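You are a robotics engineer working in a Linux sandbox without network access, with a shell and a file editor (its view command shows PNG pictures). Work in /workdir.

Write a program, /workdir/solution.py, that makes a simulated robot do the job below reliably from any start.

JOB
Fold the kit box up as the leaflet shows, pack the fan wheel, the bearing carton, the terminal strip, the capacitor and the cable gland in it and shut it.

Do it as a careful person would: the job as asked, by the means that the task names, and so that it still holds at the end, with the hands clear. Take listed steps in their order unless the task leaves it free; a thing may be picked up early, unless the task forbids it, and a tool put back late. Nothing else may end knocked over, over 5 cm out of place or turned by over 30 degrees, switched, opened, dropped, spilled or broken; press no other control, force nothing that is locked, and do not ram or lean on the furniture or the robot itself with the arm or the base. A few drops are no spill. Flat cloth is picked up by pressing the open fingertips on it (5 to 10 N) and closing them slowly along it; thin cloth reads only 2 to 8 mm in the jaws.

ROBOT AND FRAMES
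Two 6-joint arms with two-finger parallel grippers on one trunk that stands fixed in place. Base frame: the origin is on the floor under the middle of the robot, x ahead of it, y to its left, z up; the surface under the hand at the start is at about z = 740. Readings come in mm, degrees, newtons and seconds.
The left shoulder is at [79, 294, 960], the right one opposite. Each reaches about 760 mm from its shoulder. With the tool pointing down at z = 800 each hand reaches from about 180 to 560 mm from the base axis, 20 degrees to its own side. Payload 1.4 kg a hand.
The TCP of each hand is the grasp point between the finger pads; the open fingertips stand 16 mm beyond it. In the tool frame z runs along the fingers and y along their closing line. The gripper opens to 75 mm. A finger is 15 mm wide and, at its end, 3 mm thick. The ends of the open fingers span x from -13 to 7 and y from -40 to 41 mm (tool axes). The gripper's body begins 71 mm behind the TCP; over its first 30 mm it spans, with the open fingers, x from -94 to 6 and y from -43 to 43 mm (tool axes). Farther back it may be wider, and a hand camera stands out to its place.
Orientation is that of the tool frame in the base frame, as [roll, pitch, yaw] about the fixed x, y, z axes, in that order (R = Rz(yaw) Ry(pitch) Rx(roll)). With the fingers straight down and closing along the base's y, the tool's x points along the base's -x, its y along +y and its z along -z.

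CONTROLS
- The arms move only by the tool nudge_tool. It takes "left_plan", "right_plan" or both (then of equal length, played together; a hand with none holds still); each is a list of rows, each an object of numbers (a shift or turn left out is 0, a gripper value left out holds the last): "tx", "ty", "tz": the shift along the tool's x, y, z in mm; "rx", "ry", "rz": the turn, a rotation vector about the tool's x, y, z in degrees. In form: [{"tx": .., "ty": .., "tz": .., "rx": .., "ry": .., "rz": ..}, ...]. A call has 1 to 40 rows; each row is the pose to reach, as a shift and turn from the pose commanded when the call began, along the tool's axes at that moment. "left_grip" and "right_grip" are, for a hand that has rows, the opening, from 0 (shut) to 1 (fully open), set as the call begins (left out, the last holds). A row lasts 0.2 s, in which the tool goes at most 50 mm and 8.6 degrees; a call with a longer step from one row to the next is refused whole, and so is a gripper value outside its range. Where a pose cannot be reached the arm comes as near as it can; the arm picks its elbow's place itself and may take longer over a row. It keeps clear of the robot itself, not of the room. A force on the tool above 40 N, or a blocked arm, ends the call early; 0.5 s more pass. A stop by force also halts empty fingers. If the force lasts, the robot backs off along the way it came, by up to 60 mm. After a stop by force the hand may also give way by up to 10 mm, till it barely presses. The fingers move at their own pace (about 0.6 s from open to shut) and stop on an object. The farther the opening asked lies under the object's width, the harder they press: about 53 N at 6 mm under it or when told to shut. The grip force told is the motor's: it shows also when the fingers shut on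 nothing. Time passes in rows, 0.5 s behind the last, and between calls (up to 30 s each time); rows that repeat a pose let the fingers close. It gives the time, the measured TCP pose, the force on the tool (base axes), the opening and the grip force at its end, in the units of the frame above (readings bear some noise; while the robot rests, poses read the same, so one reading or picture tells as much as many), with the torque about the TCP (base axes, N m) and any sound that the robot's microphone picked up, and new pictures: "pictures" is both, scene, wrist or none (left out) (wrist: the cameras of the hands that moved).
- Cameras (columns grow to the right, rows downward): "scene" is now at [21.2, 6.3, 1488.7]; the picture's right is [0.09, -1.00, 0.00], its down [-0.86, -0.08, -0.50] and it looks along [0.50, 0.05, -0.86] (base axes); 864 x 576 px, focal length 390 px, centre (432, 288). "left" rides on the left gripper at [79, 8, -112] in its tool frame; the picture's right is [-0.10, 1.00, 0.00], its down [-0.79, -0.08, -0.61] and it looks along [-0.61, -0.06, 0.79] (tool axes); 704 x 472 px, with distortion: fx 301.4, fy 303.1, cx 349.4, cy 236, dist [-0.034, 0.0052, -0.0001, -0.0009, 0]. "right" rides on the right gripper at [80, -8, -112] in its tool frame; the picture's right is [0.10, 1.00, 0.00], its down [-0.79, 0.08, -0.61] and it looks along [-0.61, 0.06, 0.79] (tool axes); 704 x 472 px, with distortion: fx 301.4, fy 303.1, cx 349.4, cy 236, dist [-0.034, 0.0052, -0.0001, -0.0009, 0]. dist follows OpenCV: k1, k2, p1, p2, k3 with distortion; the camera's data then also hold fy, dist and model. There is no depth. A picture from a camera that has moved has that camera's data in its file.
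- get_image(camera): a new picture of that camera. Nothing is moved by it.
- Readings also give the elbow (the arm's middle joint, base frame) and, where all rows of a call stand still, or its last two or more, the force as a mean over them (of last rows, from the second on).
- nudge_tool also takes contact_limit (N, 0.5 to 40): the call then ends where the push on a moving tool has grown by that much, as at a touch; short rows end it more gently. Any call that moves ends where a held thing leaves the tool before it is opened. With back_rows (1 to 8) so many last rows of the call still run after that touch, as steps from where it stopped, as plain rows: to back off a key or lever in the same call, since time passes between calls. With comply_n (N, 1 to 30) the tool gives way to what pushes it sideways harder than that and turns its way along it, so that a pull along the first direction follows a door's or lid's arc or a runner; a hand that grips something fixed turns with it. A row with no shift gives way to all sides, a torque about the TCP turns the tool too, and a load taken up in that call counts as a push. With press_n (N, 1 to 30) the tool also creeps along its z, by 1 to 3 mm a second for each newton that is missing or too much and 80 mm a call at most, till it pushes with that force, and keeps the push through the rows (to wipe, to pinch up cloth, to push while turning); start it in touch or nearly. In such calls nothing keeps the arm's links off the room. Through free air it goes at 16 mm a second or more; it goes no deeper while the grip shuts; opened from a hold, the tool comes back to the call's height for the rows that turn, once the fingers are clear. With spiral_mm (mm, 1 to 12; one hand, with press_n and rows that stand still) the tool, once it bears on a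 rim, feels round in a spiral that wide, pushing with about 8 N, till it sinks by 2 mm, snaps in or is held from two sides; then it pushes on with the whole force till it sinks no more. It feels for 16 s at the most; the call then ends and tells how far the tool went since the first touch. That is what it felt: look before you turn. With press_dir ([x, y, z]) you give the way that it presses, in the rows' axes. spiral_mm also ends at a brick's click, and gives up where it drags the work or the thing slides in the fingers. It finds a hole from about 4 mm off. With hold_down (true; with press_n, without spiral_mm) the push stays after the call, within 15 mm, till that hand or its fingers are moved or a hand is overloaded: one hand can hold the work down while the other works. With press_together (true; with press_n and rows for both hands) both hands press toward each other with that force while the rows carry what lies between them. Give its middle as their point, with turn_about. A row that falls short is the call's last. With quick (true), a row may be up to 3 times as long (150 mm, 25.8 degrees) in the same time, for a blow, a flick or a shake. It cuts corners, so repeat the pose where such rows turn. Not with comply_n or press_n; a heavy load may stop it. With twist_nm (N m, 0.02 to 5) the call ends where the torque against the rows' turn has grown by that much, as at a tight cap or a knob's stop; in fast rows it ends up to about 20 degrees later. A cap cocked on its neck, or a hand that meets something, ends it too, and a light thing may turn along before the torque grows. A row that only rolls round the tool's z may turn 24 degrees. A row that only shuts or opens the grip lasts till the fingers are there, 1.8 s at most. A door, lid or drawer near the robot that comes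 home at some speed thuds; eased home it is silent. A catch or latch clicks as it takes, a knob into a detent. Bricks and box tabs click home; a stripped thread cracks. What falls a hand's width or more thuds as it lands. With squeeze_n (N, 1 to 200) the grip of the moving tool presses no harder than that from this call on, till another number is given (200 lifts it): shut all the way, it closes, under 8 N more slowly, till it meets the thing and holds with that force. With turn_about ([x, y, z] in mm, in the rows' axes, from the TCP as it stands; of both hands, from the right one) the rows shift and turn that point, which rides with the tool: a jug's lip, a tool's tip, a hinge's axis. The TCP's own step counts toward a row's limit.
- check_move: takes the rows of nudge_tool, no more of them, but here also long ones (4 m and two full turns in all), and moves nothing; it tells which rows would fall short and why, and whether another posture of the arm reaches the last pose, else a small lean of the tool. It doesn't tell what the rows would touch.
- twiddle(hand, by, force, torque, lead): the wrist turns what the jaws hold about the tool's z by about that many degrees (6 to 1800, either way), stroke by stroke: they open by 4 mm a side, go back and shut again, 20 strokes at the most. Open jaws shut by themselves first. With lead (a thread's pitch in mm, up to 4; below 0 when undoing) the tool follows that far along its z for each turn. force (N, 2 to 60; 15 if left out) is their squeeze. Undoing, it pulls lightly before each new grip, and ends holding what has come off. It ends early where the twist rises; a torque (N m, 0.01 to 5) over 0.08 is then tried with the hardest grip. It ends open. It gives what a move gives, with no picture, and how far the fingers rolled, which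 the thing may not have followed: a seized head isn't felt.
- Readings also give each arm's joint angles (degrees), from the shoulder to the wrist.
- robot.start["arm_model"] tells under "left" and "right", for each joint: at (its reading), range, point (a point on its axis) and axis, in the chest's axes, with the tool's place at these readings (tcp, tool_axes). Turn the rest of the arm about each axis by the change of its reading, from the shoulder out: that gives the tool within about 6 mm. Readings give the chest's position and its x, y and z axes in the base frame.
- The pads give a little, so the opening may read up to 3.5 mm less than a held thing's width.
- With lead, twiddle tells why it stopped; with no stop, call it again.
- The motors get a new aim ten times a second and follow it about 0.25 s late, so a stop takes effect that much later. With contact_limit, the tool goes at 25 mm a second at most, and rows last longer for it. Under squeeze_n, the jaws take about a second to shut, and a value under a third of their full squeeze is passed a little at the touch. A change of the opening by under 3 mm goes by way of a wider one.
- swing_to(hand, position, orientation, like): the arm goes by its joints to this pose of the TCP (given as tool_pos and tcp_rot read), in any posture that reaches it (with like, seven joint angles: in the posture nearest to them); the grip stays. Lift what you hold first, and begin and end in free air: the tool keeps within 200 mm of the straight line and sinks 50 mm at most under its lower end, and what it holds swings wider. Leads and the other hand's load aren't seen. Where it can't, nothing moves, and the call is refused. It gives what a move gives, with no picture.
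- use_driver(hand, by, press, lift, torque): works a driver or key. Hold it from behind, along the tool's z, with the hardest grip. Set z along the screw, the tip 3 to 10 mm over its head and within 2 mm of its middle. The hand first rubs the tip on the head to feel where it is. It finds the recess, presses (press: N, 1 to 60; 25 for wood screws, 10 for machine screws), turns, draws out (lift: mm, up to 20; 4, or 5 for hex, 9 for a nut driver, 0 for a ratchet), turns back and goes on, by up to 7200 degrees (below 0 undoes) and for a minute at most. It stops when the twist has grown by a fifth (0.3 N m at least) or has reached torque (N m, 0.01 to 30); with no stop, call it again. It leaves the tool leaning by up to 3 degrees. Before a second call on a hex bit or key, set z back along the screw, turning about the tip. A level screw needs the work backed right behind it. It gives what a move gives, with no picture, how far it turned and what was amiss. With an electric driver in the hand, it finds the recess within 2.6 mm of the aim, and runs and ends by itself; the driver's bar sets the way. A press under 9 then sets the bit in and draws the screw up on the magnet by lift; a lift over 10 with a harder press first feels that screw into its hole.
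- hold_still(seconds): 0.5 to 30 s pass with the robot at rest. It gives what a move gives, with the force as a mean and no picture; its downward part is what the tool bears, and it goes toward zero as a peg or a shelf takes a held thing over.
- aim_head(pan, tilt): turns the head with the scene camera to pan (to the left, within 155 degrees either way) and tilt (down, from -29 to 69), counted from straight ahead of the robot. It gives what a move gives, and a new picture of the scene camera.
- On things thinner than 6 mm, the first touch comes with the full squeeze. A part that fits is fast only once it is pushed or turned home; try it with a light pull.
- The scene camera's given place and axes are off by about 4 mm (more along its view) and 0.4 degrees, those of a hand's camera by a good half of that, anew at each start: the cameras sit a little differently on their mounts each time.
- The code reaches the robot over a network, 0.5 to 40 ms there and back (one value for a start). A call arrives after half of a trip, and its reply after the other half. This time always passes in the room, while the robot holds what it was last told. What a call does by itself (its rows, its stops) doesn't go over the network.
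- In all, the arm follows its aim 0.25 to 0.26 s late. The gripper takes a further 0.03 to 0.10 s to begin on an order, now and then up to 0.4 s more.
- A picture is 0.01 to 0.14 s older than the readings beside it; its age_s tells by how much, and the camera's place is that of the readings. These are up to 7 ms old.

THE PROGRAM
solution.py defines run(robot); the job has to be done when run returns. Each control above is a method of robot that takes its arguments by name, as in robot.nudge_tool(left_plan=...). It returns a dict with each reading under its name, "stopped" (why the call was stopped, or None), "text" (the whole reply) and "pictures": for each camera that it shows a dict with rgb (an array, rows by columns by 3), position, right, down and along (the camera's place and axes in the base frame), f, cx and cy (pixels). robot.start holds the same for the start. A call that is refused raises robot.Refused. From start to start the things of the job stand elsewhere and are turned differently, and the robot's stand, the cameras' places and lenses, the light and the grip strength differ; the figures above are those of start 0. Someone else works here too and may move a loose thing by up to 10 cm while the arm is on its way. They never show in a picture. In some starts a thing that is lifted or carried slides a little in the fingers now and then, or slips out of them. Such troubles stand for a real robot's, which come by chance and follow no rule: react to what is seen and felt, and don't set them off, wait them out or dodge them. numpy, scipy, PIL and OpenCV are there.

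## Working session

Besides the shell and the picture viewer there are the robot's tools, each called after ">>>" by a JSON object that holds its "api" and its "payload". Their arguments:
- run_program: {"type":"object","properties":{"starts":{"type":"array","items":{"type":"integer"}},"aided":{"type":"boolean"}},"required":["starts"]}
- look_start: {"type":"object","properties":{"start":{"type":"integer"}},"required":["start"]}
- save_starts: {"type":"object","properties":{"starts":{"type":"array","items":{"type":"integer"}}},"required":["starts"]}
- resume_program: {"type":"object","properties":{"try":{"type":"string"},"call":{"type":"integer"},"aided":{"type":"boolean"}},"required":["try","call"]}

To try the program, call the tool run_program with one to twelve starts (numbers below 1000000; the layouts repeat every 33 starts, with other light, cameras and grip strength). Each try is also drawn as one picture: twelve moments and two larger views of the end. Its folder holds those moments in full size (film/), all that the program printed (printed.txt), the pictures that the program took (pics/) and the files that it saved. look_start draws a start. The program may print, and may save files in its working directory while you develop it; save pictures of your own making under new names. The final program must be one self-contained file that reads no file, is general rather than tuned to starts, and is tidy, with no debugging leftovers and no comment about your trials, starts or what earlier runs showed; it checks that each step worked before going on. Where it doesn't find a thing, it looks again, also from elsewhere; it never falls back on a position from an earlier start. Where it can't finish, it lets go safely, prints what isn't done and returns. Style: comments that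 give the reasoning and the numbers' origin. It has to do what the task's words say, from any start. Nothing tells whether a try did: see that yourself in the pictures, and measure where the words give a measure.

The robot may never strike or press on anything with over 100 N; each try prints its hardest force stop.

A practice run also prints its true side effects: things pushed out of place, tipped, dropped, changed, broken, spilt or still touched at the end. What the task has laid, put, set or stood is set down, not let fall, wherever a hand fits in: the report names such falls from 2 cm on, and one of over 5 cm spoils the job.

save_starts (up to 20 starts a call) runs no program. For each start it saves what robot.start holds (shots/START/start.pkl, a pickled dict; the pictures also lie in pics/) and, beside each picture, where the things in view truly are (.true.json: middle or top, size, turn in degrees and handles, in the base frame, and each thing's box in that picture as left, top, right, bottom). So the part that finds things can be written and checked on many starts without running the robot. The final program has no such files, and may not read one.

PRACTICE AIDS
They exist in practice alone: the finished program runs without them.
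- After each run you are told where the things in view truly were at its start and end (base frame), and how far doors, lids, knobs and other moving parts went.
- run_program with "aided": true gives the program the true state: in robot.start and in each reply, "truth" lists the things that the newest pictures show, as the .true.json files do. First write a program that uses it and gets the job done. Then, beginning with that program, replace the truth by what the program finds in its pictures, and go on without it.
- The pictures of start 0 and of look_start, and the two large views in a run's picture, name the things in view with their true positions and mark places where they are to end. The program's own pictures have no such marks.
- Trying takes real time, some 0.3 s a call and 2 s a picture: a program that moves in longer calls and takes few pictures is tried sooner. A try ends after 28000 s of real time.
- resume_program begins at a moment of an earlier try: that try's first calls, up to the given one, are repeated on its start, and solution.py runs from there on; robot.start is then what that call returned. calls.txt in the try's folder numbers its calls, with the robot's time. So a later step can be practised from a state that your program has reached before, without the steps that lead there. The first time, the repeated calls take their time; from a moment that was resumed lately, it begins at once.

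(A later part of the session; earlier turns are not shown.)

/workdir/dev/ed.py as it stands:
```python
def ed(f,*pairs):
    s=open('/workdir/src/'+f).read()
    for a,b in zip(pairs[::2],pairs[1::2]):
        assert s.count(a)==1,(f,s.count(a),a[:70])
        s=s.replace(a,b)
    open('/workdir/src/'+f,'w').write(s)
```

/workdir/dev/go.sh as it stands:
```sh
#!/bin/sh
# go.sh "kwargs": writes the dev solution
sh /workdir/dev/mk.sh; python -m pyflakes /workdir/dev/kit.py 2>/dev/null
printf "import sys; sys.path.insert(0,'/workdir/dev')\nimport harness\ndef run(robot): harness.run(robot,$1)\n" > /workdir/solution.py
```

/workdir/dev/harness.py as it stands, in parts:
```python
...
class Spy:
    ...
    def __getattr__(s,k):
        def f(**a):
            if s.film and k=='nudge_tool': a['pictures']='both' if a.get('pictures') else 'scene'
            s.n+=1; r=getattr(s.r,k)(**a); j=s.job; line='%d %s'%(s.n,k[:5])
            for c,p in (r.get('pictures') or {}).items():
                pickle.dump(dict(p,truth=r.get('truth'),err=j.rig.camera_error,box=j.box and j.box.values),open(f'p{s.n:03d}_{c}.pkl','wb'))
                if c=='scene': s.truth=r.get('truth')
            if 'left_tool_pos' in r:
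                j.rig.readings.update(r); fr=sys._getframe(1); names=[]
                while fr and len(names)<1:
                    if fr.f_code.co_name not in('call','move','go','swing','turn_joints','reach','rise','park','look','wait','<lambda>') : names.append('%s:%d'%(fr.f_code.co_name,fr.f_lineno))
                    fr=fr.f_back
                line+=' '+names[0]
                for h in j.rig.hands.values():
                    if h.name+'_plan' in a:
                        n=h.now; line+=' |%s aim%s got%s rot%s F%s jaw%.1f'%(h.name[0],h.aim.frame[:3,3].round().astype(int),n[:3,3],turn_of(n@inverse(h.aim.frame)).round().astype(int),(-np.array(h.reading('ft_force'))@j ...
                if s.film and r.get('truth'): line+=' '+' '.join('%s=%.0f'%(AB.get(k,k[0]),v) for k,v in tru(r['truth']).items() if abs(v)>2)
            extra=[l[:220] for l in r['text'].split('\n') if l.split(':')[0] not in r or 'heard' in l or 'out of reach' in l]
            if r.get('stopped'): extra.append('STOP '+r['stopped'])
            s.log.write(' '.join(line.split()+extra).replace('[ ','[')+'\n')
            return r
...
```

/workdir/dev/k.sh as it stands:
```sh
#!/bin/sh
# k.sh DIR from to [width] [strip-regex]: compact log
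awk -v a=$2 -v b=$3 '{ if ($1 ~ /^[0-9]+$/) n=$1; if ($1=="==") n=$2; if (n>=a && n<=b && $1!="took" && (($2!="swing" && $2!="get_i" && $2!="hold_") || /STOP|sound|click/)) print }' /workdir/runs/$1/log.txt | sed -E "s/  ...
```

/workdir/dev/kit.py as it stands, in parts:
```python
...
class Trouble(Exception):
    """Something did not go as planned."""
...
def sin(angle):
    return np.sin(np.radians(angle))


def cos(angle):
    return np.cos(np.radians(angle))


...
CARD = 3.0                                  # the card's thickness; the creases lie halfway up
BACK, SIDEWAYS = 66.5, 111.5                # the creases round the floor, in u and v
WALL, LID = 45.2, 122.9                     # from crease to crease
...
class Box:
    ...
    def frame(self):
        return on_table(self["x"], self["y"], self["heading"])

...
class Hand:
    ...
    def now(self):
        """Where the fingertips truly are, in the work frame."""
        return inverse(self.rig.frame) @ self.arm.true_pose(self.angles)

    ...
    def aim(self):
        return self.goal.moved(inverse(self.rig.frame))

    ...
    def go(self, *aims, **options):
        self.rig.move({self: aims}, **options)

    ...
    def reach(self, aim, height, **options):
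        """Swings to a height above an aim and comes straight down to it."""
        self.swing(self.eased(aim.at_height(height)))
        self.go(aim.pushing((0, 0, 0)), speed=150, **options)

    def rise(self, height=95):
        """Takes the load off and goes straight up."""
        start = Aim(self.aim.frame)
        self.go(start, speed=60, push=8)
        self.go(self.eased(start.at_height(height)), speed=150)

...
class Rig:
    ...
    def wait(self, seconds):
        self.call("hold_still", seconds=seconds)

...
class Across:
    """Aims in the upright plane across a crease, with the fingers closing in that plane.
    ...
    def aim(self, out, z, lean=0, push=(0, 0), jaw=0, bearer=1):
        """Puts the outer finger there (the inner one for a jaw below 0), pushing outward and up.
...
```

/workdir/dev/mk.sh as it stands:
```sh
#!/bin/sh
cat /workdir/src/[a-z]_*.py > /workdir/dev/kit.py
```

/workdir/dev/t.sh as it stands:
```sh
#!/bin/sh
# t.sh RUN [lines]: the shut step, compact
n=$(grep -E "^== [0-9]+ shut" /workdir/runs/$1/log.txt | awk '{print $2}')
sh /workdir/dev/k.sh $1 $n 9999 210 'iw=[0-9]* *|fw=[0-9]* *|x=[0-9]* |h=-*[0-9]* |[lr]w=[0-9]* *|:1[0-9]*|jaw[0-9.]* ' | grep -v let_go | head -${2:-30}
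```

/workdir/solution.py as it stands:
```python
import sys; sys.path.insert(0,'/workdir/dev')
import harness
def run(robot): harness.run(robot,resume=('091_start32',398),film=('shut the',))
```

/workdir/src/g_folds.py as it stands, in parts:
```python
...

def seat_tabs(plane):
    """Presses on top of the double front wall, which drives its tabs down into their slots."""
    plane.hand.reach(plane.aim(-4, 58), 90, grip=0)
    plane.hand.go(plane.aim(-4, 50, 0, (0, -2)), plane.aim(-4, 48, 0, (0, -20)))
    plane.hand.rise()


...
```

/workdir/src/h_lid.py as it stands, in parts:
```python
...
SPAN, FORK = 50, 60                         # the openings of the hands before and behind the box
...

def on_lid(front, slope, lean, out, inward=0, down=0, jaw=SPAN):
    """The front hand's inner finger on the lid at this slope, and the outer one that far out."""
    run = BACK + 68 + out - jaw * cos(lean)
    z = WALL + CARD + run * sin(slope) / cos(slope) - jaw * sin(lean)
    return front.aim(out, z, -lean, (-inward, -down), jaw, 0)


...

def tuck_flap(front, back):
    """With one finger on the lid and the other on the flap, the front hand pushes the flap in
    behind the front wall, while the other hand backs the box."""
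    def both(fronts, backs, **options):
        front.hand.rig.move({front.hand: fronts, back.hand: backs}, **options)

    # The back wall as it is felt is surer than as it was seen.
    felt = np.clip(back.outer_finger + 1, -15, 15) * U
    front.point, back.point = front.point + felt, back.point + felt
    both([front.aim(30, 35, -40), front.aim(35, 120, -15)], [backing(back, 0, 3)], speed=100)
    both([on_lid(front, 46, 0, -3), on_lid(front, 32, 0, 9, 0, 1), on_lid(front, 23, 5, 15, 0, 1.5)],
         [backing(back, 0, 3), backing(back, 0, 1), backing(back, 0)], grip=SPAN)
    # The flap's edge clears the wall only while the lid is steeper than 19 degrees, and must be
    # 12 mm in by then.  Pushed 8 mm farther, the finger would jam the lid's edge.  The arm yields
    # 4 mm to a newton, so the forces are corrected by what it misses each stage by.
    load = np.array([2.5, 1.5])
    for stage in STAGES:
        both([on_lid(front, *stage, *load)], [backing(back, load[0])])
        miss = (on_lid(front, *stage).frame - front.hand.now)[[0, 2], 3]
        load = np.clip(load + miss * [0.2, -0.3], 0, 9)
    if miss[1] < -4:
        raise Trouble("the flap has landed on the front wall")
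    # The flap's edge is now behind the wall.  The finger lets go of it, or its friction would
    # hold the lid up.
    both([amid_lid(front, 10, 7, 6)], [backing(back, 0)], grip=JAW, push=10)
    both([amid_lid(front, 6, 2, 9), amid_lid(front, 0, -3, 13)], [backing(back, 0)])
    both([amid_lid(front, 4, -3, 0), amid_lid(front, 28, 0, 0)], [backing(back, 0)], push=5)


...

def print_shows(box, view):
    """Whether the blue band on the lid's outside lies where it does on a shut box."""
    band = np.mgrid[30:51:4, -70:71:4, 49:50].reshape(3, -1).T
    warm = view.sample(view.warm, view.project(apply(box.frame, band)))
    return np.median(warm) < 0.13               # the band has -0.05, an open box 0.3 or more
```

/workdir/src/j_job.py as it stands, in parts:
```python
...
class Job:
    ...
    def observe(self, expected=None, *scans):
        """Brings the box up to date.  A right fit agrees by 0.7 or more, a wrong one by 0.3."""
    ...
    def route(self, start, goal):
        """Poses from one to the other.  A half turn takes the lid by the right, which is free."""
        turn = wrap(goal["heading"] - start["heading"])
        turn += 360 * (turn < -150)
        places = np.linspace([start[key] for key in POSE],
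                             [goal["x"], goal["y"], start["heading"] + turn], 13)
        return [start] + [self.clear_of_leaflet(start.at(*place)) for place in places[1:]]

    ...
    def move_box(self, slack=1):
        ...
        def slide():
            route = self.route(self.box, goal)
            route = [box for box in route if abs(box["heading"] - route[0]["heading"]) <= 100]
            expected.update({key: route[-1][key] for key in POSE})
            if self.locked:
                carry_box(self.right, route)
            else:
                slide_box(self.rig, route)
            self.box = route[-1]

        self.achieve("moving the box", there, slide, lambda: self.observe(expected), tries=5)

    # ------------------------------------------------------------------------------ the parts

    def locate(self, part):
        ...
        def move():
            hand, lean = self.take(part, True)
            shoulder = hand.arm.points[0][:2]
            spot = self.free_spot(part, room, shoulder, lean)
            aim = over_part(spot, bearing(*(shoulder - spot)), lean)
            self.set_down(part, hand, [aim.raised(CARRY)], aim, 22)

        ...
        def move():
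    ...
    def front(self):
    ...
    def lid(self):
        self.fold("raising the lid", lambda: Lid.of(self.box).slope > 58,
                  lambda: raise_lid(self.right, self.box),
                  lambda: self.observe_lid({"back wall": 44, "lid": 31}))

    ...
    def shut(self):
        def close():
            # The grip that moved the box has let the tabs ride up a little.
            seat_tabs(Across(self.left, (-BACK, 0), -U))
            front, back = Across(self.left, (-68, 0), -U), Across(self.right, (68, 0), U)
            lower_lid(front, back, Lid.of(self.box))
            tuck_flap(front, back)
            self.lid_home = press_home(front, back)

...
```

```bash
cd /workdir && sed -i 's/wt=\[0-9\]\* |iw/iw/' dev/t.sh; sh dev/t.sh 093_start32
```

```text
== 399 shut the lid
401 seat_tabs |l aim[-62 0 58] got[-61.6 0.8 60.5] F[0 0 -1] y=-25 wt=78 bw=36 l=26
402 seat_tabs |l aim[-62 0 48] got[-63.3 -0 45.8] F[0 0 -19] y=-25 wt=79 bw=36 l=26
403 seat_tabs |l aim[-62 0 48] got[-61.6 -1.3 48.6] F[0 -1 0] y=-25 wt=80 bw=36 l=26
404 seat_tabs |l aim[-62 0 95] got[-62.6 -1.7 92.7] F[0 -1 0] y=-25 wt=80 bw=36 l=26
406 lower_lid |l aim[-69 0 28] got[-70.1 -1 29.5] F[0 0 0] y=-25 wt=80 bw=36 l=26
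408 lower_lid |r aim[169 0 64] got[170.4 0.1 63.9] F[1 1 0] y=-25 wt=80 l=26 f=57 bw=36 
409 lower_lid |l aim[-69 0 28] got[-63.5 -0.7 31.5] F[7 0 0] |r aim[59 0 64] got[60.1 -0.7 65.6] F[-8 0 0] y=-24 wt=79 bw=91 l=36 f=57 heard: click, click
410 lower_lid |l aim[-69 0 28] got[-65.8 -0.1 31.1] F[3 0 -1] |r aim[44 0 53] got[44.3 -0.8 51.3] F[-4 0 -1] y=-23 wt=79 bw=91 l=64 f=57 
411 both |l aim[-102 0 120] got[-102.3 -1.4 115.5] F[0 0 0] |r aim[46 0 54] got[47.2 -0.4 52 ] F[0 0 -3] y=-22 bw=90 l=61 f=57 wt=79 
412 both |l aim[-57 0 88] got[-55.9 -0.7 87.2] F[0 -1 -1] |r aim[46 0 54] got[46.3 -1.4 54 ] F[0 0 1] y=-22 f=57 bw=90 l=67 wt=79 
413 both |l aim[-42 0 84] got[-37.5 -0.4 84.7] F[2 1 -1] |r aim[46 0 54] got[44.4 -0.2 53.9] F[-1 0 0] y=-22 f=73 bw=90 l=63 wt=79 
414 both |l aim[-30 0 77] got[-34 -0.6 79.4] F[3 0 0] |r aim[46 0 54] got[45.4 -0.1 54 ] F[-2 1 0] y=-22 f=79 bw=89 l=67 wt=79 
415 both |l aim[-24 0 74] got[-30.2 -0.6 74.8] F[2 -1 -2] |r aim[46 0 54] got[45.1 0 54 ] F[-5 0 0] y=-22 f=88 bw=89 l=69 wt=79 
416 both |l aim[-24 0 74] got[-26.9 -0.8 73.6] F[3 1 -1] |r aim[46 0 54] got[45.2 0 54.1] F[-4 0 1] y=-22 f=95 bw=88 l=69 wt=79 
417 both |l aim[-24 0 71] got[-24.6 -0.7 70.8] F[4 -1 -1] |r aim[46 0 54] got[45.1 -0.1 54 ] F[-4 1 -1] y=-22 f=100 bw=88 l=70 wt=79 
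418 both |l aim[-24 0 62] got[-24.9 -1 69.4] F[5 0 -3] |r aim[46 0 54] got[45.1 0 54.3] F[-4 0 2] y=-22 f=100 bw=88 l=71 wt=79 
419 both |l aim[-25 0 57] got[-26.3 -1 59 ] F[5 2 -3] |r aim[46 0 54] got[45.5 0 53.9] F[-4 1 -1] y=-22 f=96 wt=79 bw=87 l=80 
420 both |l aim[-25 0 56] got[-27 -1 53.9] F[7 2 -3] |r aim[46 0 54] got[45.6 0.1 54.1] F[-5 1 -1] y=-22 f=92 wt=79 l=85 bw=87 
421 both |l aim[-40 0 56] got[-40.5 1 51.3] F[-1 0 -3] |r aim[46 0 54] got[47.9 0.2 52.6] F[0 -1 -1] y=-3 l=85 f=91 bw=86 wt=79 
422 both |l aim[-42 0 50] got[-40.5 -0.3 45.7] F[1 2 -9] |r aim[46 0 54] got[47.2 -0.4 52.6] F[0 -1 0] y=-3 l=95 bw=87 wt=79 f=85 
423 both |l aim[-33 0 82] got[-34.4 -0.8 76.7] F[-1 1 0] |r aim[46 0 54] got[47.2 -0.4 52.6] F[-1 0 0] y=-3 bw=87 l=95 wt=79 f=85 
424 press_home |l aim[-70 0 43] got[-73.8 -4.1 36.6] F[3 0 -7] |r aim[46 0 54] got[29.7 -1.6 64.3] rot[0 4 2] F[-2 2 0] y=-3 wt=79 f=84 bw=87 l=96 
426 press_home |l aim[-72 0 110] got[-72.6 -1.3 105.8] F[0 0 0] |r aim[71 0 79] got[71.5 -1.9 76.9] F[1 0 0] y=-3 bw=87 wt=79 f=84 l=96 
```

```bash
cd /workdir && cat >> dev/harness.py <<'E'
def tabs(job):
    def shut():
        p=Across(job.left,(-BACK,0),-U); h=p.hand
        h.reach(p.aim(-7,58),90,grip=0)
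        for f in (10,20,30):
            h.go(p.aim(-7,50,0,(0,-2)),p.aim(-7,48,0,(0,-f)))
            h.go(p.aim(-7,56),push=8)
        h.go(p.aim(-4,60),grip=30); h.go(p.aim(-4,25)); h.go(p.aim(-4,25),grip=0,squeeze=17)
        h.go(p.aim(-4,15,0,(0,-26)),push=2); h.go(p.aim(-4,15,0,(0,-6)),push=6); h.go(p.aim(-4,15,0,(0,-6)),grip=30,squeeze=200); h.go(p.aim(-4,75))
    job.shut=shut
E
sed -i "s/if s.film and r.get('truth'): line+=' '+' '.join('%s=%.0f'%(AB.get(k,k\[0\]),v)/if s.film and r.get('truth'): line+=' '+' '.join(('%s=%.1f' if k in('wall top','front wall') else '%s=%.0f')%(AB.get(k,k[0]),v)/" dev/harness.py; sh dev/go.sh "resume=('091_start32',398),film=('shut the',),patch=harness.tabs"
```

```text
(no output)
```

>>> {"api": "resume_program", "payload": {"try": "091_start32", "call": 398, "aided": true}}

```text
start 32: the program crashed; ended at 736 s after 0 calls; force stops 0; side effects: none; picture: runs/094_start32/film.png
truly, at the start (base frame, mm): kit box middle [448.0, -5.0, 741.0], turned -86.0 degrees; fan wheel middle [335.0, -360.0, 749.0], turned 58.0 degrees; kit box inside top [450.0, -4.0, 743.0], turned -86.0 degrees; bearing carton middle [487.0, 252.0, 748.0], turned 120.0 degrees; terminal strip middle [349.0, 205.0, 751.0], turned 168.0 degrees; capacitor middle [563.0, 269.0, 749.0], turned -128.0 degrees; cable gland middle [417.0, -332.0, 751.0], turned 133.0 degrees; kit box right front ear middle [365.0, -144.0, 741.0], turned to -0.0 degrees (shut 90.0, open 0.0); kit box left front ear middle [348.0, 124.0, 741.0], turned to -0.0 degrees (shut 90.0, open 0.0); kit box left side middle [440.0, 129.0, 741.0], turned to 0.0 degrees (shut 90.0, open 0.0); kit box inner wall middle [308.0, -13.0, 741.0], turned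 to -0.0 degrees (shut 90.0, open 0.0); kit box wall top middle [333.0, -12.0, 741.0], turned to -0.0 degrees (shut 90.0, open 0.0); kit box front wall middle [359.0, -10.0, 741.0], turned to -0.0 degrees (shut 90.0, open 0.0); kit box right side middle [456.0, -138.0, 741.0], turned to 0.0 degrees (shut 90.0, open 0.0); kit box left back ear middle [528.0, 135.0, 741.0], turned to 0.0 degrees (shut 90.0, open 0.0); kit box right back ear middle [545.0, -133.0, 741.0], turned to 0.0 degrees (shut 90.0, open 0.0)
truly, at the end (base frame, mm): kit box middle [381.0, -25.0, 741.0], turned -178.0 degrees; fan wheel middle [315.0, -28.0, 752.0], turned 59.0 degrees; kit box inside top [381.0, -26.0, 743.0], turned -178.0 degrees; bearing carton middle [376.0, -12.0, 751.0], turned -87.0 degrees; terminal strip middle [432.0, -4.0, 754.0], turned 0.0 degrees; capacitor middle [433.0, -53.0, 752.0], turned 1.0 degrees; cable gland middle [369.0, -63.0, 754.0], turned 134.0 degrees; kit box wall top middle [379.0, 39.0, 787.0], turned to 77.6 degrees (shut 90.0, open 0.0); kit box front wall middle [379.0, 42.0, 764.0], turned to 89.5 degrees (shut 90.0, open 0.0); kit box inner wall middle [379.0, 35.0, 766.0], turned to 101.3 degrees (shut 90.0, open 0.0); kit box right side middle [269.0, -28.0, 764.0], turned to 88.6 degrees (shut 90.0, open 0.0); kit box left side middle [493.0, -22.0, 764.0], turned to 88.6 degrees (shut 90.0, open 0.0); kit box right back ear middle [296.0, -90.0, 765.0], turned to 89.8 degrees (shut 90.0, open 0.0); kit box left back ear middle [469.0, -86.0, 765.0], turned to 89.3 degrees (shut 90.0, open 0.0); kit box back wall middle [383.0, -110.0, 755.0], turned to 35.7 degrees (shut 90.0, open 0.0); kit box lid middle [384.0, -157.0, 822.0],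 turned to 25.6 degrees (shut 90.0, open 0.0)
truly, parts that move: kit box right front ear turns from 90 (shut) to 0 (open) degrees: -0 at the start, -0 to -0 on the way, -0 at the end; kit box left front ear turns from 90 (shut) to 0 (open) degrees: -0 at the start, -0 to -0 on the way, -0 at the end; kit box left side turns from 90 (shut) to 0 (open) degrees: 0 at the start, 0 to 88.6 on the way, 88.6 at the end; kit box inner wall turns from 90 (shut) to 0 (open) degrees: -0 at the start, -0 to 101.3 on the way, 101.3 at the end; kit box wall top turns from 90 (shut) to 0 (open) degrees: -0 at the start, -0 to 77.6 on the way, 77.6 at the end; kit box front wall turns from 90 (shut) to 0 (open) degrees: -0 at the start, -0 to 89.5 on the way, 89.5 at the end; kit box right side turns from 90 (shut) to 0 (open) degrees: 0 at the start, 0 to 88.6 on the way, 88.6 at the end; kit box left back ear turns from 90 (shut) to 0 (open) degrees: 0 at the start, 0 to 89.3 on the way, 89.3 at the end
Traceback (most recent call last):
  File "solution.py", line 3, in run
    def run(robot): harness.run(robot,resume=('091_start32',398),film=('shut the',),patch=harness.tabs)
                    ~~~~~~~~~~~^^^^^^^^^^^^^^^^^^^^^^^^^^^^^^^^^^^^^^^^^^^^^^^^^^^^^^^^^^^^^^^^^^^^^^^^
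  File "/workdir/dev/harness.py", line 57, in run
    job.rig.robot=None; v=job.view; job.view=None; keep=job.rig.readings.pop('pictures',None); pickle.dump((i,job),open(f'job{spy.n}.pkl','wb')); job.rig.robot=spy; job.view=v
                                                                                               ~~~~~~~~~~~^^^^^^^^^^^^^^^^^^^^^^^^^^^^^^^^^^^^^^
AttributeError: Can't get local object 'tabs.<locals>.shut'
```

```bash
cd /workdir && sh dev/k.sh 094_start32 399 999 200 'x=[0-9]* |h=-*[0-9]* |[lr]w=[0-9]* *|bw=[0-9]* | l=[0-9]*'
```

```text
(no output)
```

```bash
cd /workdir && sed -i 's/    def shut():/    def shut(self):/; s/    job.shut=shut/    Job.shut=shut/' dev/harness.py
```

```text
(no output)
```

>>> {"api": "resume_program", "payload": {"try": "091_start32", "call": 398, "aided": true}}

```text
start 32: the program ran to its end; ended at 760 s after 16 calls; force stops 0; side effects: none; picture: runs/095_start32/film.png
truly, at the start (base frame, mm): kit box middle [448.0, -5.0, 741.0], turned -86.0 degrees; fan wheel middle [335.0, -360.0, 749.0], turned 58.0 degrees; kit box inside top [450.0, -4.0, 743.0], turned -86.0 degrees; bearing carton middle [487.0, 252.0, 748.0], turned 120.0 degrees; terminal strip middle [349.0, 205.0, 751.0], turned 168.0 degrees; capacitor middle [563.0, 269.0, 749.0], turned -128.0 degrees; cable gland middle [417.0, -332.0, 751.0], turned 133.0 degrees; kit box right front ear middle [365.0, -144.0, 741.0], turned to -0.0 degrees (shut 90.0, open 0.0); kit box left front ear middle [348.0, 124.0, 741.0], turned to -0.0 degrees (shut 90.0, open 0.0); kit box left side middle [440.0, 129.0, 741.0], turned to 0.0 degrees (shut 90.0, open 0.0); kit box inner wall middle [308.0, -13.0, 741.0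], turned to -0.0 degrees (shut 90.0, open 0.0); kit box wall top middle [333.0, -12.0, 741.0], turned to -0.0 degrees (shut 90.0, open 0.0); kit box front wall middle [359.0, -10.0, 741.0], turned to -0.0 degrees (shut 90.0, open 0.0); kit box right side middle [456.0, -138.0, 741.0], turned to 0.0 degrees (shut 90.0, open 0.0); kit box left back ear middle [528.0, 135.0, 741.0], turned to 0.0 degrees (shut 90.0, open 0.0); kit box right back ear middle [545.0, -133.0, 741.0], turned to 0.0 degrees (shut 90.0, open 0.0)
truly, at the end (base frame, mm): kit box middle [381.0, -24.0, 741.0], turned -179.0 degrees; fan wheel middle [315.0, -27.0, 752.0], turned 59.0 degrees; kit box inside top [381.0, -25.0, 743.0], turned -179.0 degrees; bearing carton middle [376.0, -11.0, 751.0], turned -87.0 degrees; terminal strip middle [433.0, -4.0, 754.0], turned 0.0 degrees; capacitor middle [433.0, -52.0, 752.0], turned 1.0 degrees; cable gland middle [368.0, -62.0, 754.0], turned 134.0 degrees; kit box wall top middle [379.0, 40.0, 787.0], turned to 80.6 degrees (shut 90.0, open 0.0); kit box inner wall middle [379.0, 36.0, 766.0], turned to 98.3 degrees (shut 90.0, open 0.0); kit box front wall middle [379.0, 43.0, 764.0], turned to 89.4 degrees (shut 90.0, open 0.0); kit box right side middle [269.0, -26.0, 764.0], turned to 88.7 degrees (shut 90.0, open 0.0); kit box left side middle [493.0, -21.0, 764.0], turned to 88.7 degrees (shut 90.0, open 0.0); kit box right back ear middle [295.0, -89.0, 764.0], turned to 89.7 degrees (shut 90.0, open 0.0); kit box back wall middle [382.0, -109.0, 755.0], turned to 36.3 degrees (shut 90.0, open 0.0); kit box left back ear middle [469.0, -85.0, 764.0], turned to 89.3 degrees (shut 90.0, open 0.0); kit box lid middle [383.0, -155.0,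 823.0], turned to 26.0 degrees (shut 90.0, open 0.0)
truly, parts that move: kit box right front ear turns from 90 (shut) to 0 (open) degrees: -0 at the start, -0 to -0 on the way, -0 at the end; kit box left front ear turns from 90 (shut) to 0 (open) degrees: -0 at the start, -0 to -0 on the way, -0 at the end; kit box left side turns from 90 (shut) to 0 (open) degrees: 0 at the start, 0 to 88.7 on the way, 88.7 at the end; kit box inner wall turns from 90 (shut) to 0 (open) degrees: -0 at the start, -0 to 101.3 on the way, 98.3 at the end; kit box wall top turns from 90 (shut) to 0 (open) degrees: -0 at the start, -0 to 81.5 on the way, 80.6 at the end; kit box front wall turns from 90 (shut) to 0 (open) degrees: -0 at the start, -0 to 89.6 on the way, 89.4 at the end; kit box right side turns from 90 (shut) to 0 (open) degrees: 0 at the start, 0 to 88.7 on the way, 88.7 at the end; kit box left back ear turns from 90 (shut) to 0 (open) degrees: 0 at the start, 0 to 89.3 on the way, 89.3 at the end
end (374,-19,-89) fw=90 wt=80 iw=99 bw=37 l=23 f=67 ls=89 lfe=90 lbe=87 lw=92 rs=89 rfe=90 rbe=88 rw=82
```

```bash
cd /workdir && sh dev/k.sh 095_start32 399 999 200 'x=[0-9]* |h=-*[0-9]* |[lr]w=[0-9]* *|bw=[0-9]* | l=[0-9]*'
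```

```text
== 399 shut the lid
401 shut:77 |l aim[-59 0 58] got[-58.6 0.4 61.3] F[0 0 -1] jaw0.0 y=-25 wt=77.6 iw=101 fw=89.5 l=26
402 shut:79 |l aim[-59 0 48] got[-60.1 0.4 47.3] F[0 0 -11] jaw0.0 y=-25 wt=80.9 iw=98 fw=89.5 l=26 heard: click, click
403 shut:80 |l aim[-59 0 56] got[-62 -2.5 51.3] F[-2 -2 1] jaw0.0 y=-25 wt=80.9 iw=98 fw=89.4 l=26
404 shut:79 |l aim[-59 0 48] got[-61.4 0.3 45.9] F[1 1 -20] jaw0.0 y=-25 wt=80.9 iw=98 fw=89.4 l=26
405 shut:80 |l aim[-59 0 56] got[-61.7 -4.9 51.1] F[0 -1 1] jaw0.0 y=-25 wt=80.9 iw=98 fw=89.4 l=26
406 shut:79 |l aim[-59 0 48] got[-62.1 -1.1 44.6] F[0 0 -28] jaw0.0 y=-25 wt=81.3 iw=98 fw=89.5 l=26
407 shut:80 |l aim[-59 0 56] got[-61.5 -1 51.3] F[-2 -1 1] jaw0.0 y=-25 wt=81.4 iw=98 fw=89.4 l=26
408 shut:81 |l aim[-62 0 60] got[-62 -0.6 56.3] F[0 0 0] jaw30.1 y=-25 wt=81.4 iw=98 fw=89.4 l=26
409 shut:81 |l aim[-62 0 25] got[-60 1 29] F[0 0 0] jaw30.1 y=-25 wt=81.4 iw=98 fw=89.4 l=26
410 shut:81 |l aim[-62 0 25] got[-60.6 1.1 26.7] F[0 1 1] jaw9.1 y=-24 wt=81.4 iw=99 fw=89.6 l=26
411 shut:82 |l aim[-62 0 15] got[-61.4 0.3 23.1] F[-1 3 -29] jaw9.1 y=-24 wt=81.5 iw=99 fw=89.6 l=26
412 shut:82 |l aim[-62 0 15] got[-60.7 1.2 25.4] F[0 -1 -10] jaw9.1 y=-24 wt=81.4 iw=99 fw=89.6 l=26
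413 shut:82 |l aim[-62 0 15] got[-64.5 -3.4 2.8] F[-1 -2 -3] jaw29.9 y=-24 fw=89.4 iw=98 wt=80.6 l=26
414 shut:82 |l aim[-62 0 75] got[-62.2 -2.2 70.7] F[1 -1 1] jaw29.9 y=-24 wt=80.6 iw=98 fw=89.4 l=26
```

```bash
cd /workdir && python - <<'E'
import sys; sys.path.insert(0,'dev')
from ed import ed
ed('g_folds.py','''def seat_tabs(plane):
    """Presses on top of the double front wall, which drives its tabs down into their slots."""
    plane.hand.reach(plane.aim(-4, 58), 90, grip=0)
    plane.hand.go(plane.aim(-4, 50, 0, (0, -2)), plane.aim(-4, 48, 0, (0, -20)))
    plane.hand.rise()
''','''def seat_tabs(hand):
    """Presses on the double front wall's inner edge, which drives its tabs into their slots."""
    plane = Across(hand, (-BACK + 7, 0), -U)
    hand.reach(plane.aim(0, 58), 90, grip=0)
    hand.go(plane.aim(0, 50, 0, (0, -2)), plane.aim(0, 48, 0, (0, -18)))
    hand.rise()
''','''        seat_tabs(plane)
''','''        seat_tabs(hand)
''')
ed('j_job.py','''            # The grip that moved the box has let the tabs ride up a little.
            seat_tabs(Across(self.left, (-BACK, 0), -U))
''','','''            self.box = route[-1]

''','''            self.box = route[-1]
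            if self.locked:                     # the squeeze lets the tabs ride up in their slots
                self.observe()
                seat_tabs(self.left)

''','''            tuck_flap(front, back)
            self.lid_home = press_home(front, back)
''','''            tuck_flap(front, back)
            self.lid_home = press_home(front, back)
''')
s=open('src/h_lid.py').read()
a=s.index('def on_lid('); b=s.index('def print_shows')
new='''def on_lid(front, slope, lean, out, inward=0, down=0):
    """The front hand's inner finger on the lid at this slope, and the outer one that far out."""
    run = BACK + 68 + out - SPAN * cos(lean)
    z = WALL + CARD + run * sin(slope) / cos(slope) - SPAN * sin(lean)
    return front.aim(out, z, -lean, (-inward, -down), SPAN, 0)


def backing(back, inward, down=0):
    """The back hand with one finger behind the back wall and the other on the lid."""
    return back.aim(0, 35, -40, (-inward, -down), FORK)


def tuck_flap(front, back):
    """With one finger on the lid and the other on the flap, the front hand pushes the flap in
    behind the front wall, while the other hand backs the box."""
    def both(fronts, backs, **options):
        front.hand.rig.move({front.hand: fronts, back.hand: backs}, **options)

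    # The back wall as it is felt is surer than as it was seen.
    felt = np.clip(back.outer_finger + 1, -15, 15) * U
    front.point, back.point = front.point + felt, back.point + felt
    both([front.aim(30, 35, -40), front.aim(35, 120, -15)], [backing(back, 0, 3)], speed=100)
    both([on_lid(front, 46, 0, -3), on_lid(front, 32, 0, 9, 0, 1), on_lid(front, 24, 5, 15, 0, 1.5)],
         [backing(back, 0, 3), backing(back, 0, 1), backing(back, 0)], grip=SPAN)
    # The flap's edge clears the wall only while the lid is steeper than 19 degrees, and the finger
    # must be 12 mm in by then; 9 mm farther it would jam the lid's edge.  The arm yields 4 mm to
    # a newton, so the forces are corrected at each stage by what it has missed.
    load = np.array([2.5, 1.5])
    for stage in ((25, 9, 0), (25, 12, -12), (25, 13, -18), (25, 13, -18), (23, 13, -18),
                  (16, 13, -18), (12, 10, -16), (11, 8, -15)):
        both([on_lid(front, *stage, *load)], [backing(back, load[0])])
        miss = (on_lid(front, *stage).frame - front.hand.now)[[0, 2], 3]
        load = np.clip(load + miss * [0.2, -0.3], 0, 9)
    if miss[1] < -5:
        raise Trouble("the flap has landed on the front wall")


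def press_home(front, back):
    """Presses the lid down with the inner finger, while the outer one rises over the front wall.
    Tells whether the lid was felt to be right down."""
    hand, rig = front.hand, front.hand.rig
    rig.move({hand: [on_lid(front, 10, 2, -3, 0, 6)], back.hand: [backing(back, 0)]}, push=10)
    hand.go(on_lid(front, 5, -4, 0, 0, 9), on_lid(front, 0, -12, 3, 0, 13))
    rig.wait(5)
    # On a shut lid the finger rests 5 mm under its aim, and on a flap outside the wall 3 mm over it.
    home = abs(hand.now[2, 3] - hand.aim.frame[2, 3] + 5) < 5
    rig.move({hand: [on_lid(front, 3, -10, 3), on_lid(front, 30, 0, 3)],
              back.hand: [backing(back, 0), back.aim(25, 60, -40, jaw=FORK)]}, push=5)
    return home


'''
open('src/h_lid.py','w').write(s[:a]+new+s[b:])
E
sh dev/go.sh "resume=('091_start32',398),film=('shut the',),patch=harness.offset(-4,-3)"
```

```text
(no output)
```

>>> {"api": "resume_program", "payload": {"try": "091_start32", "call": 398, "aided": true}}

```text
start 32: the program ran to its end; ended at 878 s after 105 calls; force stops 0; side effects: none; picture: runs/096_start32/film.png
truly, at the start (base frame, mm): kit box middle [448.0, -5.0, 741.0], turned -86.0 degrees; fan wheel middle [335.0, -360.0, 749.0], turned 58.0 degrees; kit box inside top [450.0, -4.0, 743.0], turned -86.0 degrees; bearing carton middle [487.0, 252.0, 748.0], turned 120.0 degrees; terminal strip middle [349.0, 205.0, 751.0], turned 168.0 degrees; capacitor middle [563.0, 269.0, 749.0], turned -128.0 degrees; cable gland middle [417.0, -332.0, 751.0], turned 133.0 degrees; kit box right front ear middle [365.0, -144.0, 741.0], turned to -0.0 degrees (shut 90.0, open 0.0); kit box left front ear middle [348.0, 124.0, 741.0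], turned to -0.0 degrees (shut 90.0, open 0.0); kit box left side middle [440.0, 129.0, 741.0], turned to 0.0 degrees (shut 90.0, open 0.0); kit box inner wall middle [308.0, -13.0, 741.0], turned to -0.0 degrees (shut 90.0, open 0.0); kit box wall top middle [333.0, -12.0, 741.0], turned to -0.0 degrees (shut 90.0, open 0.0); kit box front wall middle [359.0, -10.0, 741.0], turned to -0.0 degrees (shut 90.0, open 0.0); kit box right side middle [456.0, -138.0, 741.0], turned to 0.0 degrees (shut 90.0, open 0.0); kit box left back ear middle [528.0, 135.0, 741.0], turned to 0.0 degrees (shut 90.0, open 0.0); kit box right back ear middle [545.0, -133.0, 741.0], turned to 0.0 degrees (shut 90.0, open 0.0)
truly, at the end (base frame, mm): kit box middle [380.0, -33.0, 741.0], turned -179.0 degrees; fan wheel middle [314.0, -35.0, 752.0], turned 58.0 degrees; kit box inside top [380.0, -34.0, 743.0], turned -179.0 degrees; bearing carton middle [376.0, -18.0, 751.0], turned -88.0 degrees; terminal strip middle [433.0, -12.0, 754.0], turned -1.0 degrees; capacitor middle [432.0, -63.0, 752.0], turned 0.0 degrees; cable gland middle [367.0, -73.0, 754.0], turned 133.0 degrees; kit box lid middle [381.0, -121.0, 838.0], turned to 45.1 degrees (shut 90.0, open 0.0); kit box lid flap middle [381.0, -98.0, 906.0], turned to 61.4 degrees (shut 90.0, open 0.0); kit box right lid wing middle [273.0, -105.0, 839.0], turned to 85.1 degrees (shut 90.0, open 0.0); kit box back wall middle [381.0, -114.0, 759.0], turned to 50.8 degrees (shut 90.0, open 0.0); kit box right back ear middle [294.0, -97.0, 765.0], turned to 88.9 degrees (shut 90.0, open 0.0); kit box left lid wing middle [489.0, -103.0, 839.0], turned to 85.3 degrees (shut 90.0, open 0.0)
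truly, parts that move: kit box right front ear turns from 90 (shut) to 0 (open) degrees: -0 at the start, -0 to -0 on the way, -0 at the end; kit box left front ear turns from 90 (shut) to 0 (open) degrees: -0 at the start, -0 to -0 on the way, -0 at the end; kit box left side turns from 90 (shut) to 0 (open) degrees: 0 at the start, 0 to 88.7 on the way, 88.7 at the end; kit box inner wall turns from 90 (shut) to 0 (open) degrees: -0 at the start, -0 to 101.3 on the way, 99.5 at the end; kit box wall top turns from 90 (shut) to 0 (open) degrees: -0 at the start, -0 to 79.5 on the way, 79.4 at the end; kit box front wall turns from 90 (shut) to 0 (open) degrees: -0 at the start, -0 to 90.6 on the way, 89.4 at the end; kit box right side turns from 90 (shut) to 0 (open) degrees: 0 at the start, 0 to 88.7 on the way, 88.7 at the end; kit box left back ear turns from 90 (shut) to 0 (open) degrees: 0 at the start, 0 to 90.7 on the way, 88.9 at the end
shutting the lid: the flap has landed on the front wall; looking again
shutting the lid: the flap has landed on the front wall; looking again
shutting the lid: the flap has landed on the front wall; looking again
shutting the lid: the flap has landed on the front wall; looking again
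FAILED shut the lid @399 call 503 Trouble('shutting the lid did not work')
end (375,-30,-89) fw=90 wt=80 iw=99 bw=50 l=45 f=58 ls=89 lfe=90 lbe=83 lw=67 rs=89 rfe=90 rbe=87 rw=79
```

```bash
cd /workdir && sed -i 's/|iw=\[0-9\]\* \*|fw=\[0-9\]\* \*/|iw=[0-9]* *|fw=[0-9.]* */; s/.iw=\[0-9\]\* \*|fw=\[0-9\]\* \*/'"'"'iw=[0-9]* *|fw=[0-9.]* */' dev/t.sh; cat dev/t.sh | tail -1; sh dev/t.sh 096_start32 | tail -n +5; sh dev/go.sh "resume=('091_start32',398),film=('shut the',),patch=harness.offset(5,3)"
```

```text
sh /workdir/dev/k.sh $1 $n 9999 210 'iw=[0-9]* *|fw=[0-9.]* *|x=[0-9]* |h=-*[0-9]* |[lr]w=[0-9]* *|:1[0-9]*|jaw[0-9.]* ' | grep -v let_go | head -${2:-30}
405 lower_lid |l aim[-69 0 28] got[-65.8 0.8 31.4] F[2 1 0] |r aim[44 0 53] got[44.4 -1.3 50.1] F[-3 -1 -3] y=-23 wt=77.7 bw=91 l=65 f=57 
406 both |l aim[-105 0 117] got[-106.7 -2.6 113.4] F[0 1 2] |r aim[47 0 54] got[46.8 -0.5 51.1] F[1 1 -2] y=-22 bw=90 l=62 f=57 wt=77.7 
407 both |l aim[-60 0 87] got[-59.7 -1 85.5] F[-1 -1 -1] |r aim[47 0 54] got[46.5 -1 52.3] F[0 0 1] y=-22 f=57 bw=91 l=68 wt=77.7 
408 both |l aim[-46 0 81] got[-39.8 0.4 84 ] F[1 0 -1] |r aim[47 0 54] got[44.4 -0.9 52.6] F[-1 -1 0] y=-22 f=69 bw=90 l=64 wt=77.7 
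409 both |l aim[-34 0 74] got[-37.9 0.6 75.3] F[1 0 -2] |r aim[47 0 54] got[45.8 -1.8 52.4] F[-1 0 0] y=-22 f=72 bw=89 l=70 wt=77.7 
410 both |l aim[-28 0 71] got[-33.9 0.4 70.8] F[3 0 -1] |r aim[47 0 54] got[45.3 -1.8 52.5] F[-2 1 0] y=-22 f=80 bw=89 wt=77.7 l=72 
411 both |l aim[-28 0 71] got[-30.7 0.6 70.5] F[2 0 -2] |r aim[47 0 54] got[45.3 -2.1 52.7] F[-4 0 1] y=-22 f=86 bw=88 l=73 wt=77.7 
412 both |l aim[-28 0 68] got[-28.3 0.4 68.4] F[3 0 -2] |r aim[47 0 54] got[45 -1.9 52.8] F[-4 0 -1] y=-22 f=92 bw=88 wt=77.7 l=73 
413 both |l aim[-28 0 59] got[-28.3 0.3 66.3] F[3 -1 -3] |r aim[47 0 54] got[45.1 -1.9 52.7] F[-4 -1 0] y=-22 f=92 bw=88 wt=77.7 l=74 
414 both |l aim[-30 0 56] got[-27.9 0.5 65.3] F[5 2 -6] |r aim[47 0 54] got[45.6 -1.8 52.6] F[-6 0 1] y=-22 f=91 bw=87 wt=78.4 l=76 
415 both |l aim[-31 0 55] got[-27.5 1 64.9] rot[0 -2 0] F[4 -1 -12] |r aim[47 0 54] got[46.7 -1.5 52.6] F[-4 0 2] y=-22 f=89 bw=85 wt=78.5 l=78 
  OBS (376,-22,-89) wt=80 bw=50 l=42 f=60 ag0.83  ERR x-5 y+3 h+0 rw-5 rbe-5
427 lower_lid |l aim[-69 0 28] got[-68.3 -1.2 30.3] F[0 0 0] y=-25 wt=78.7 bw=50 l=43
429 lower_lid |r aim[169 0 64] got[170.5 -0.1 63.9] F[1 2 -1] y=-25 wt=78.7 l=43 bw=50 f=61
430 lower_lid |l aim[-69 0 28] got[-63.7 0.1 32.8] F[5 0 0] |r aim[59 0 64] got[60.1 -1.9 65.9] F[-4 1 0] y=-27 wt=78.6 bw=91 l=44 f=61 
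431 lower_lid |l aim[-69 0 28] got[-65.6 0.5 32.1] F[1 0 0] |r aim[44 0 53] got[44.5 -2 48 ] F[-2 1 -1] y=-27 wt=78.7 bw=91 f=61 l=68 
432 both |l aim[-105 0 117] got[-105.8 -2.3 113.4] F[1 1 1] |r aim[47 0 54] got[48.6 -1.3 48.8] F[0 0 -3] y=-26 bw=89 l=67 f=61 wt=78.7 
433 both |l aim[-60 0 87] got[-59.3 -0.6 84.5] F[-1 -2 0] |r aim[47 0 54] got[48.4 -1.8 51 ] F[0 0 -1] y=-26 f=61 bw=89 l=71 wt=78.7 
434 both |l aim[-46 0 81] got[-38.8 1.4 81.3] F[1 0 0] |r aim[47 0 54] got[45.8 -1.6 53.3] F[-1 1 0] y=-25 f=67 bw=88 l=68 wt=78.7 
435 both |l aim[-34 0 74] got[-37.1 1.4 75.1] F[1 0 -1] |r aim[47 0 54] got[47.6 -1.8 53.4] F[-1 2 -1] y=-25 f=70 bw=86 l=74 wt=78.7 
436 both |l aim[-28 0 71] got[-33.6 1.2 71.6] F[2 -3 -2] |r aim[47 0 54] got[47.7 -1.5 53.6] F[-2 0 0] y=-25 f=75 bw=85 l=76 wt=78.7 
437 both |l aim[-28 0 71] got[-30.4 0.8 70.8] F[3 1 -2] |r aim[47 0 54] got[46.7 -0.8 53.8] F[-3 0 0] y=-25 f=81 bw=85 l=76 wt=78.7 
438 both |l aim[-28 0 68] got[-28.4 0.9 69.1] F[3 -1 0] |r aim[47 0 54] got[46.6 -0.9 53.7] F[-4 0 1] y=-25 f=87 bw=85 l=77 wt=78.7 
439 both |l aim[-28 0 59] got[-28.2 1 65.9] F[3 1 -4] |r aim[47 0 54] got[46.6 -0.9 53.6] F[-3 -1 1] y=-25 f=89 bw=85 wt=78.7 l=78 
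440 both |l aim[-30 0 56] got[-27.8 0.7 65.4] rot[0 -2 0] F[6 1 -6] |r aim[47 0 54] got[46.5 -0.9 53.6] F[-4 0 -1] y=-25 f=89 bw=85 wt=78.8 l=78 
441 both |l aim[-30 0 55] got[-28 1.1 65.3] rot[0 -2 0] F[5 1 -10] |r aim[47 0 54] got[46.8 -0.9 53.4] F[-3 0 0] y=-25 f=89 bw=85 wt=79.0 l=78 
```

>>> {"api": "resume_program", "payload": {"try": "091_start32", "call": 398, "aided": true}}

```text
start 32: the program ran to its end; ended at 879 s after 105 calls; force stops 1, the hardest at 40 N; side effects: none; picture: runs/097_start32/film.png
truly, at the start (base frame, mm): kit box middle [448.0, -5.0, 741.0], turned -86.0 degrees; fan wheel middle [335.0, -360.0, 749.0], turned 58.0 degrees; kit box inside top [450.0, -4.0, 743.0], turned -86.0 degrees; bearing carton middle [487.0, 252.0, 748.0], turned 120.0 degrees; terminal strip middle [349.0, 205.0, 751.0], turned 168.0 degrees; capacitor middle [563.0, 269.0, 749.0], turned -128.0 degrees; cable gland middle [417.0, -332.0, 751.0], turned 133.0 degrees; kit box right front ear middle [365.0, -144.0, 741.0], turned to -0.0 degrees (shut 90.0, open 0.0); kit box left front ear middle [348.0, 124.0, 741.0], turned to -0.0 degrees (shut 90.0, open 0.0); kit box left side middle [440.0, 129.0, 741.0], turned to 0.0 degrees (shut 90.0, open 0.0); kit box inner wall middle [308.0, -13.0, 741.0], turned to -0.0 degrees (shut 90.0, open 0.0); kit box wall top middle [333.0, -12.0, 741.0], turned to -0.0 degrees (shut 90.0, open 0.0); kit box front wall middle [359.0, -10.0, 741.0], turned to -0.0 degrees (shut 90.0, open 0.0); kit box right side middle [456.0, -138.0, 741.0], turned to 0.0 degrees (shut 90.0, open 0.0); kit box left back ear middle [528.0, 135.0, 741.0], turned to 0.0 degrees (shut 90.0, open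 0.0); kit box right back ear middle [545.0, -133.0, 741.0], turned to 0.0 degrees (shut 90.0, open 0.0)
truly, at the end (base frame, mm): kit box middle [386.0, -19.0, 741.0], turned 179.0 degrees; kit box inside top [386.0, -21.0, 743.0], turned 179.0 degrees; bearing carton middle [383.0, -6.0, 751.0], turned -89.0 degrees; terminal strip middle [439.0, 0.0, 754.0], turned -2.0 degrees; capacitor middle [438.0, -50.0, 752.0], turned -1.0 degrees
truly, parts that move: kit box right front ear turns from 90 (shut) to 0 (open) degrees: -0 at the start, -0 to -0 on the way, -0 at the end; kit box left front ear turns from 90 (shut) to 0 (open) degrees: -0 at the start, -0 to -0 on the way, -0 at the end; kit box left side turns from 90 (shut) to 0 (open) degrees: 0 at the start, 0 to 89.8 on the way, 89.6 at the end; kit box inner wall turns from 90 (shut) to 0 (open) degrees: -0 at the start, -0 to 101.3 on the way, 100.3 at the end; kit box wall top turns from 90 (shut) to 0 (open) degrees: -0 at the start, -0 to 78.6 on the way, 78.6 at the end; kit box front wall turns from 90 (shut) to 0 (open) degrees: -0 at the start, -0 to 90.6 on the way, 89.5 at the end; kit box right side turns from 90 (shut) to 0 (open) degrees: 0 at the start, 0 to 89.8 on the way, 89.6 at the end; kit box left back ear turns from 90 (shut) to 0 (open) degrees: 0 at the start, 0 to 90.4 on the way, 89.5 at the end
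shutting the lid: stopped in row 4 (left hand): the force on the tool passed its limit at 40 N (the readings are from after the stop); the commanded pose is now the measured one; looking again
shutting the lid: left hand out of reach, approached as far as the arm can; looking again
shutting the lid: left hand out of reach, approached as far as the arm can; looking again
end (382,-16,-90) fw=90 wt=80 iw=99 bw=85 l=99 f=77 ls=89 lfe=90 lbe=82 lw=88 rs=89 rfe=90 rbe=81 rw=88
```

```bash
cd /workdir && sh dev/t.sh 097_start32 | tail -n +5
```

```text
405 lower_lid |l aim[-69 0 28] got[-65.9 0.9 32 ] F[4 1 0] |r aim[44 0 53] got[44.2 -0.7 50.6] F[-4 -1 -4] y=-23 wt=77.7 bw=91 l=65 f=57 
406 both |l aim[-97 0 123] got[-98.5 -2.4 120.5] F[0 1 1] |r aim[46 0 54] got[47 -0.2 51 ] F[0 0 -2] y=-23 bw=90 l=62 f=57 wt=77.7 
407 both |l aim[-52 0 93] got[-51.4 -1.2 92.4] F[0 0 -1] |r aim[46 0 54] got[46.4 -0.6 53.2] F[0 0 0] y=-23 f=57 bw=90 l=63 wt=77.7 
408 both |l aim[-37 0 87] got[-31.8 -0.9 88 ] F[0 -1 0] |r aim[46 0 54] got[44.7 -0.4 53.4] F[0 -1 0] y=-22 f=81 bw=90 l=62 wt=77.7 
409 both |l aim[-25 0 80] got[-30 -0.7 82.2] F[1 -2 -3] |r aim[46 0 54] got[45.6 -1.2 53.3] F[-2 0 0] y=-22 f=88 bw=90 l=64 wt=77.7 
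410 both |l aim[-19 0 77] got[-27.4 -0.5 77.3] rot[0 2 0] F[2 0 -3] |r aim[46 0 54] got[45.3 -0.9 53.8] F[-3 0 1] y=-22 f=93 bw=89 l=66 wt=77.7 
411 both |l aim[-19 0 77] got[-22.6 -1 76.4] F[5 2 -1] |r aim[46 0 54] got[44.8 -1 53.7] F[-3 -1 -1] y=-22 f=103 bw=89 l=66 wt=77.7 
412 both |l aim[-19 0 74] got[-20 -0.9 75.8] F[5 1 -2] |r aim[46 0 54] got[44.5 -1 53.6] F[-4 0 0] y=-22 f=109 l=66 bw=89 wt=77.7 
413 both |l aim[-19 0 65] got[-19.6 -0.8 68.2] F[4 1 -4] |r aim[46 0 54] got[44.7 -0.9 53.9] F[-4 0 0] y=-22 f=112 l=70 bw=89 wt=77.7 
414 both |l aim[-21 0 62] got[-19 -0.7 68.3] rot[0 -2 0] F[5 1 -4] |r aim[46 0 54] got[44.8 -0.9 53.8] F[-5 1 0] y=-22 f=112 l=70 bw=89 wt=77.7 
415 both |l aim[-22 0 61] got[-17.6 -0.6 66.1] rot[0 -2 0] F[3 0 -5] |r aim[46 0 54] got[46.6 -0.9 53.3] F[-4 1 3] y=-22 f=113 l=75 bw=86 wt=77.7 
416 press_home |l aim[-39 0 62] got[-27.8 0.1 60.8] rot[0 -3 0] F[1 2 -4] |r aim[46 0 54] got[47.3 0.2 53 ] F[-1 0 0] y=-22 f=108 l=76 bw=90 wt=77.7 
417 press_home |l aim[-45 0 53] got[-29 -1.4 46.9] rot[-1 -7 0] F[0 0 -1] y=-22 wt=77.9 l=94 bw=90 f=86 STOP stopped in row 4 (left hand): 40N
428 lower_lid |l aim[-69 0 28] got[-69.3 -0.1 31.3] F[0 0 0] y=-23 wt=77.9 f=84 l=96 bw=87
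430 lower_lid |r aim[169 0 64] got[170.1 0.6 64.4] F[1 0 -1] y=-23 wt=77.9 f=84 l=96 bw=87 
431 lower_lid |l aim[-69 0 28] got[-61.5 1.4 34.6] rot[1 -2 -1] F[7 1 -2] |r aim[59 0 64] got[61.7 -1.9 64.7] F[-9 0 1] y=-27 wt=78.1 f=88 bw=90 l=92 
432 lower_lid |l aim[-69 0 28] got[-64.6 2.3 33.8] F[1 -1 0] |r aim[44 0 53] got[45.5 -4.6 44.8] F[0 1 -1] y=-25 wt=78.1 f=88 bw=90 l=92 
433 both |l aim[-95 0 123] got[-96.2 -2.9 121.1] F[-1 0 0] |r aim[48 0 54] got[53.4 -3.4 46.2] rot[-1 -2 0] F[1 0 1] y=-24 bw=90 l=93 wt=78.1 f=87
434 both |l aim[-50 0 93] got[-52.5 -1.2 86.7] F[-1 -1 0] |r aim[48 0 54] got[49.2 -1.4 51.1] F[0 0 0] y=-24 bw=90 l=93 wt=78.1 f=87 
435 both |l aim[-35 0 87] got[-24.3 3.3 85.5] rot[1 -2 0] F[2 1 0] |r aim[48 0 54] got[43.5 -1.1 55 ] F[-2 -1 0] y=-21 bw=90 l=93 wt=78.1 f=87 
436 both |l aim[-24 0 80] got[-24 -0.1 78.7] F[1 1 0] |r aim[48 0 54] got[46.5 -0.5 53.6] F[-1 0 1] y=-20 bw=90 l=93 wt=78.1 f=87 
437 both |l aim[-18 0 77] got[-17.8 1.7 78.7] F[1 1 0] |r aim[48 0 54] got[46.5 -0.5 53.7] F[-1 0 0] y=-20 bw=90 l=93 wt=78.1 f=87 
438 both |l aim[-18 0 77] got[-17.8 2.4 78 ] F[0 0 0] |r aim[48 0 54] got[46.3 -0.6 53.6] F[0 0 0] y=-20 bw=90 l=93 wt=78.1 f=87 
439 both |l aim[-18 0 74] got[-17.8 1.4 74.1] F[-1 0 0] |r aim[48 0 54] got[46.3 -0.6 53.7] F[-1 1 0] y=-20 bw=90 l=93 wt=78.1 f=87 
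440 both |l aim[-18 0 65] got[-17 1.6 65.1] F[0 0 0] |r aim[48 0 54] got[46.3 -0.6 53.7] F[0 0 0] y=-20 bw=90 l=93 wt=78.1 f=87 
441 both |l aim[-19 0 62] got[-19.9 -1.1 59.5] F[3 2 0] |r aim[48 0 54] got[46.5 -0.5 53.7] F[-1 -1 0] y=-20 l=93 bw=90 wt=78.1 f=87 
```

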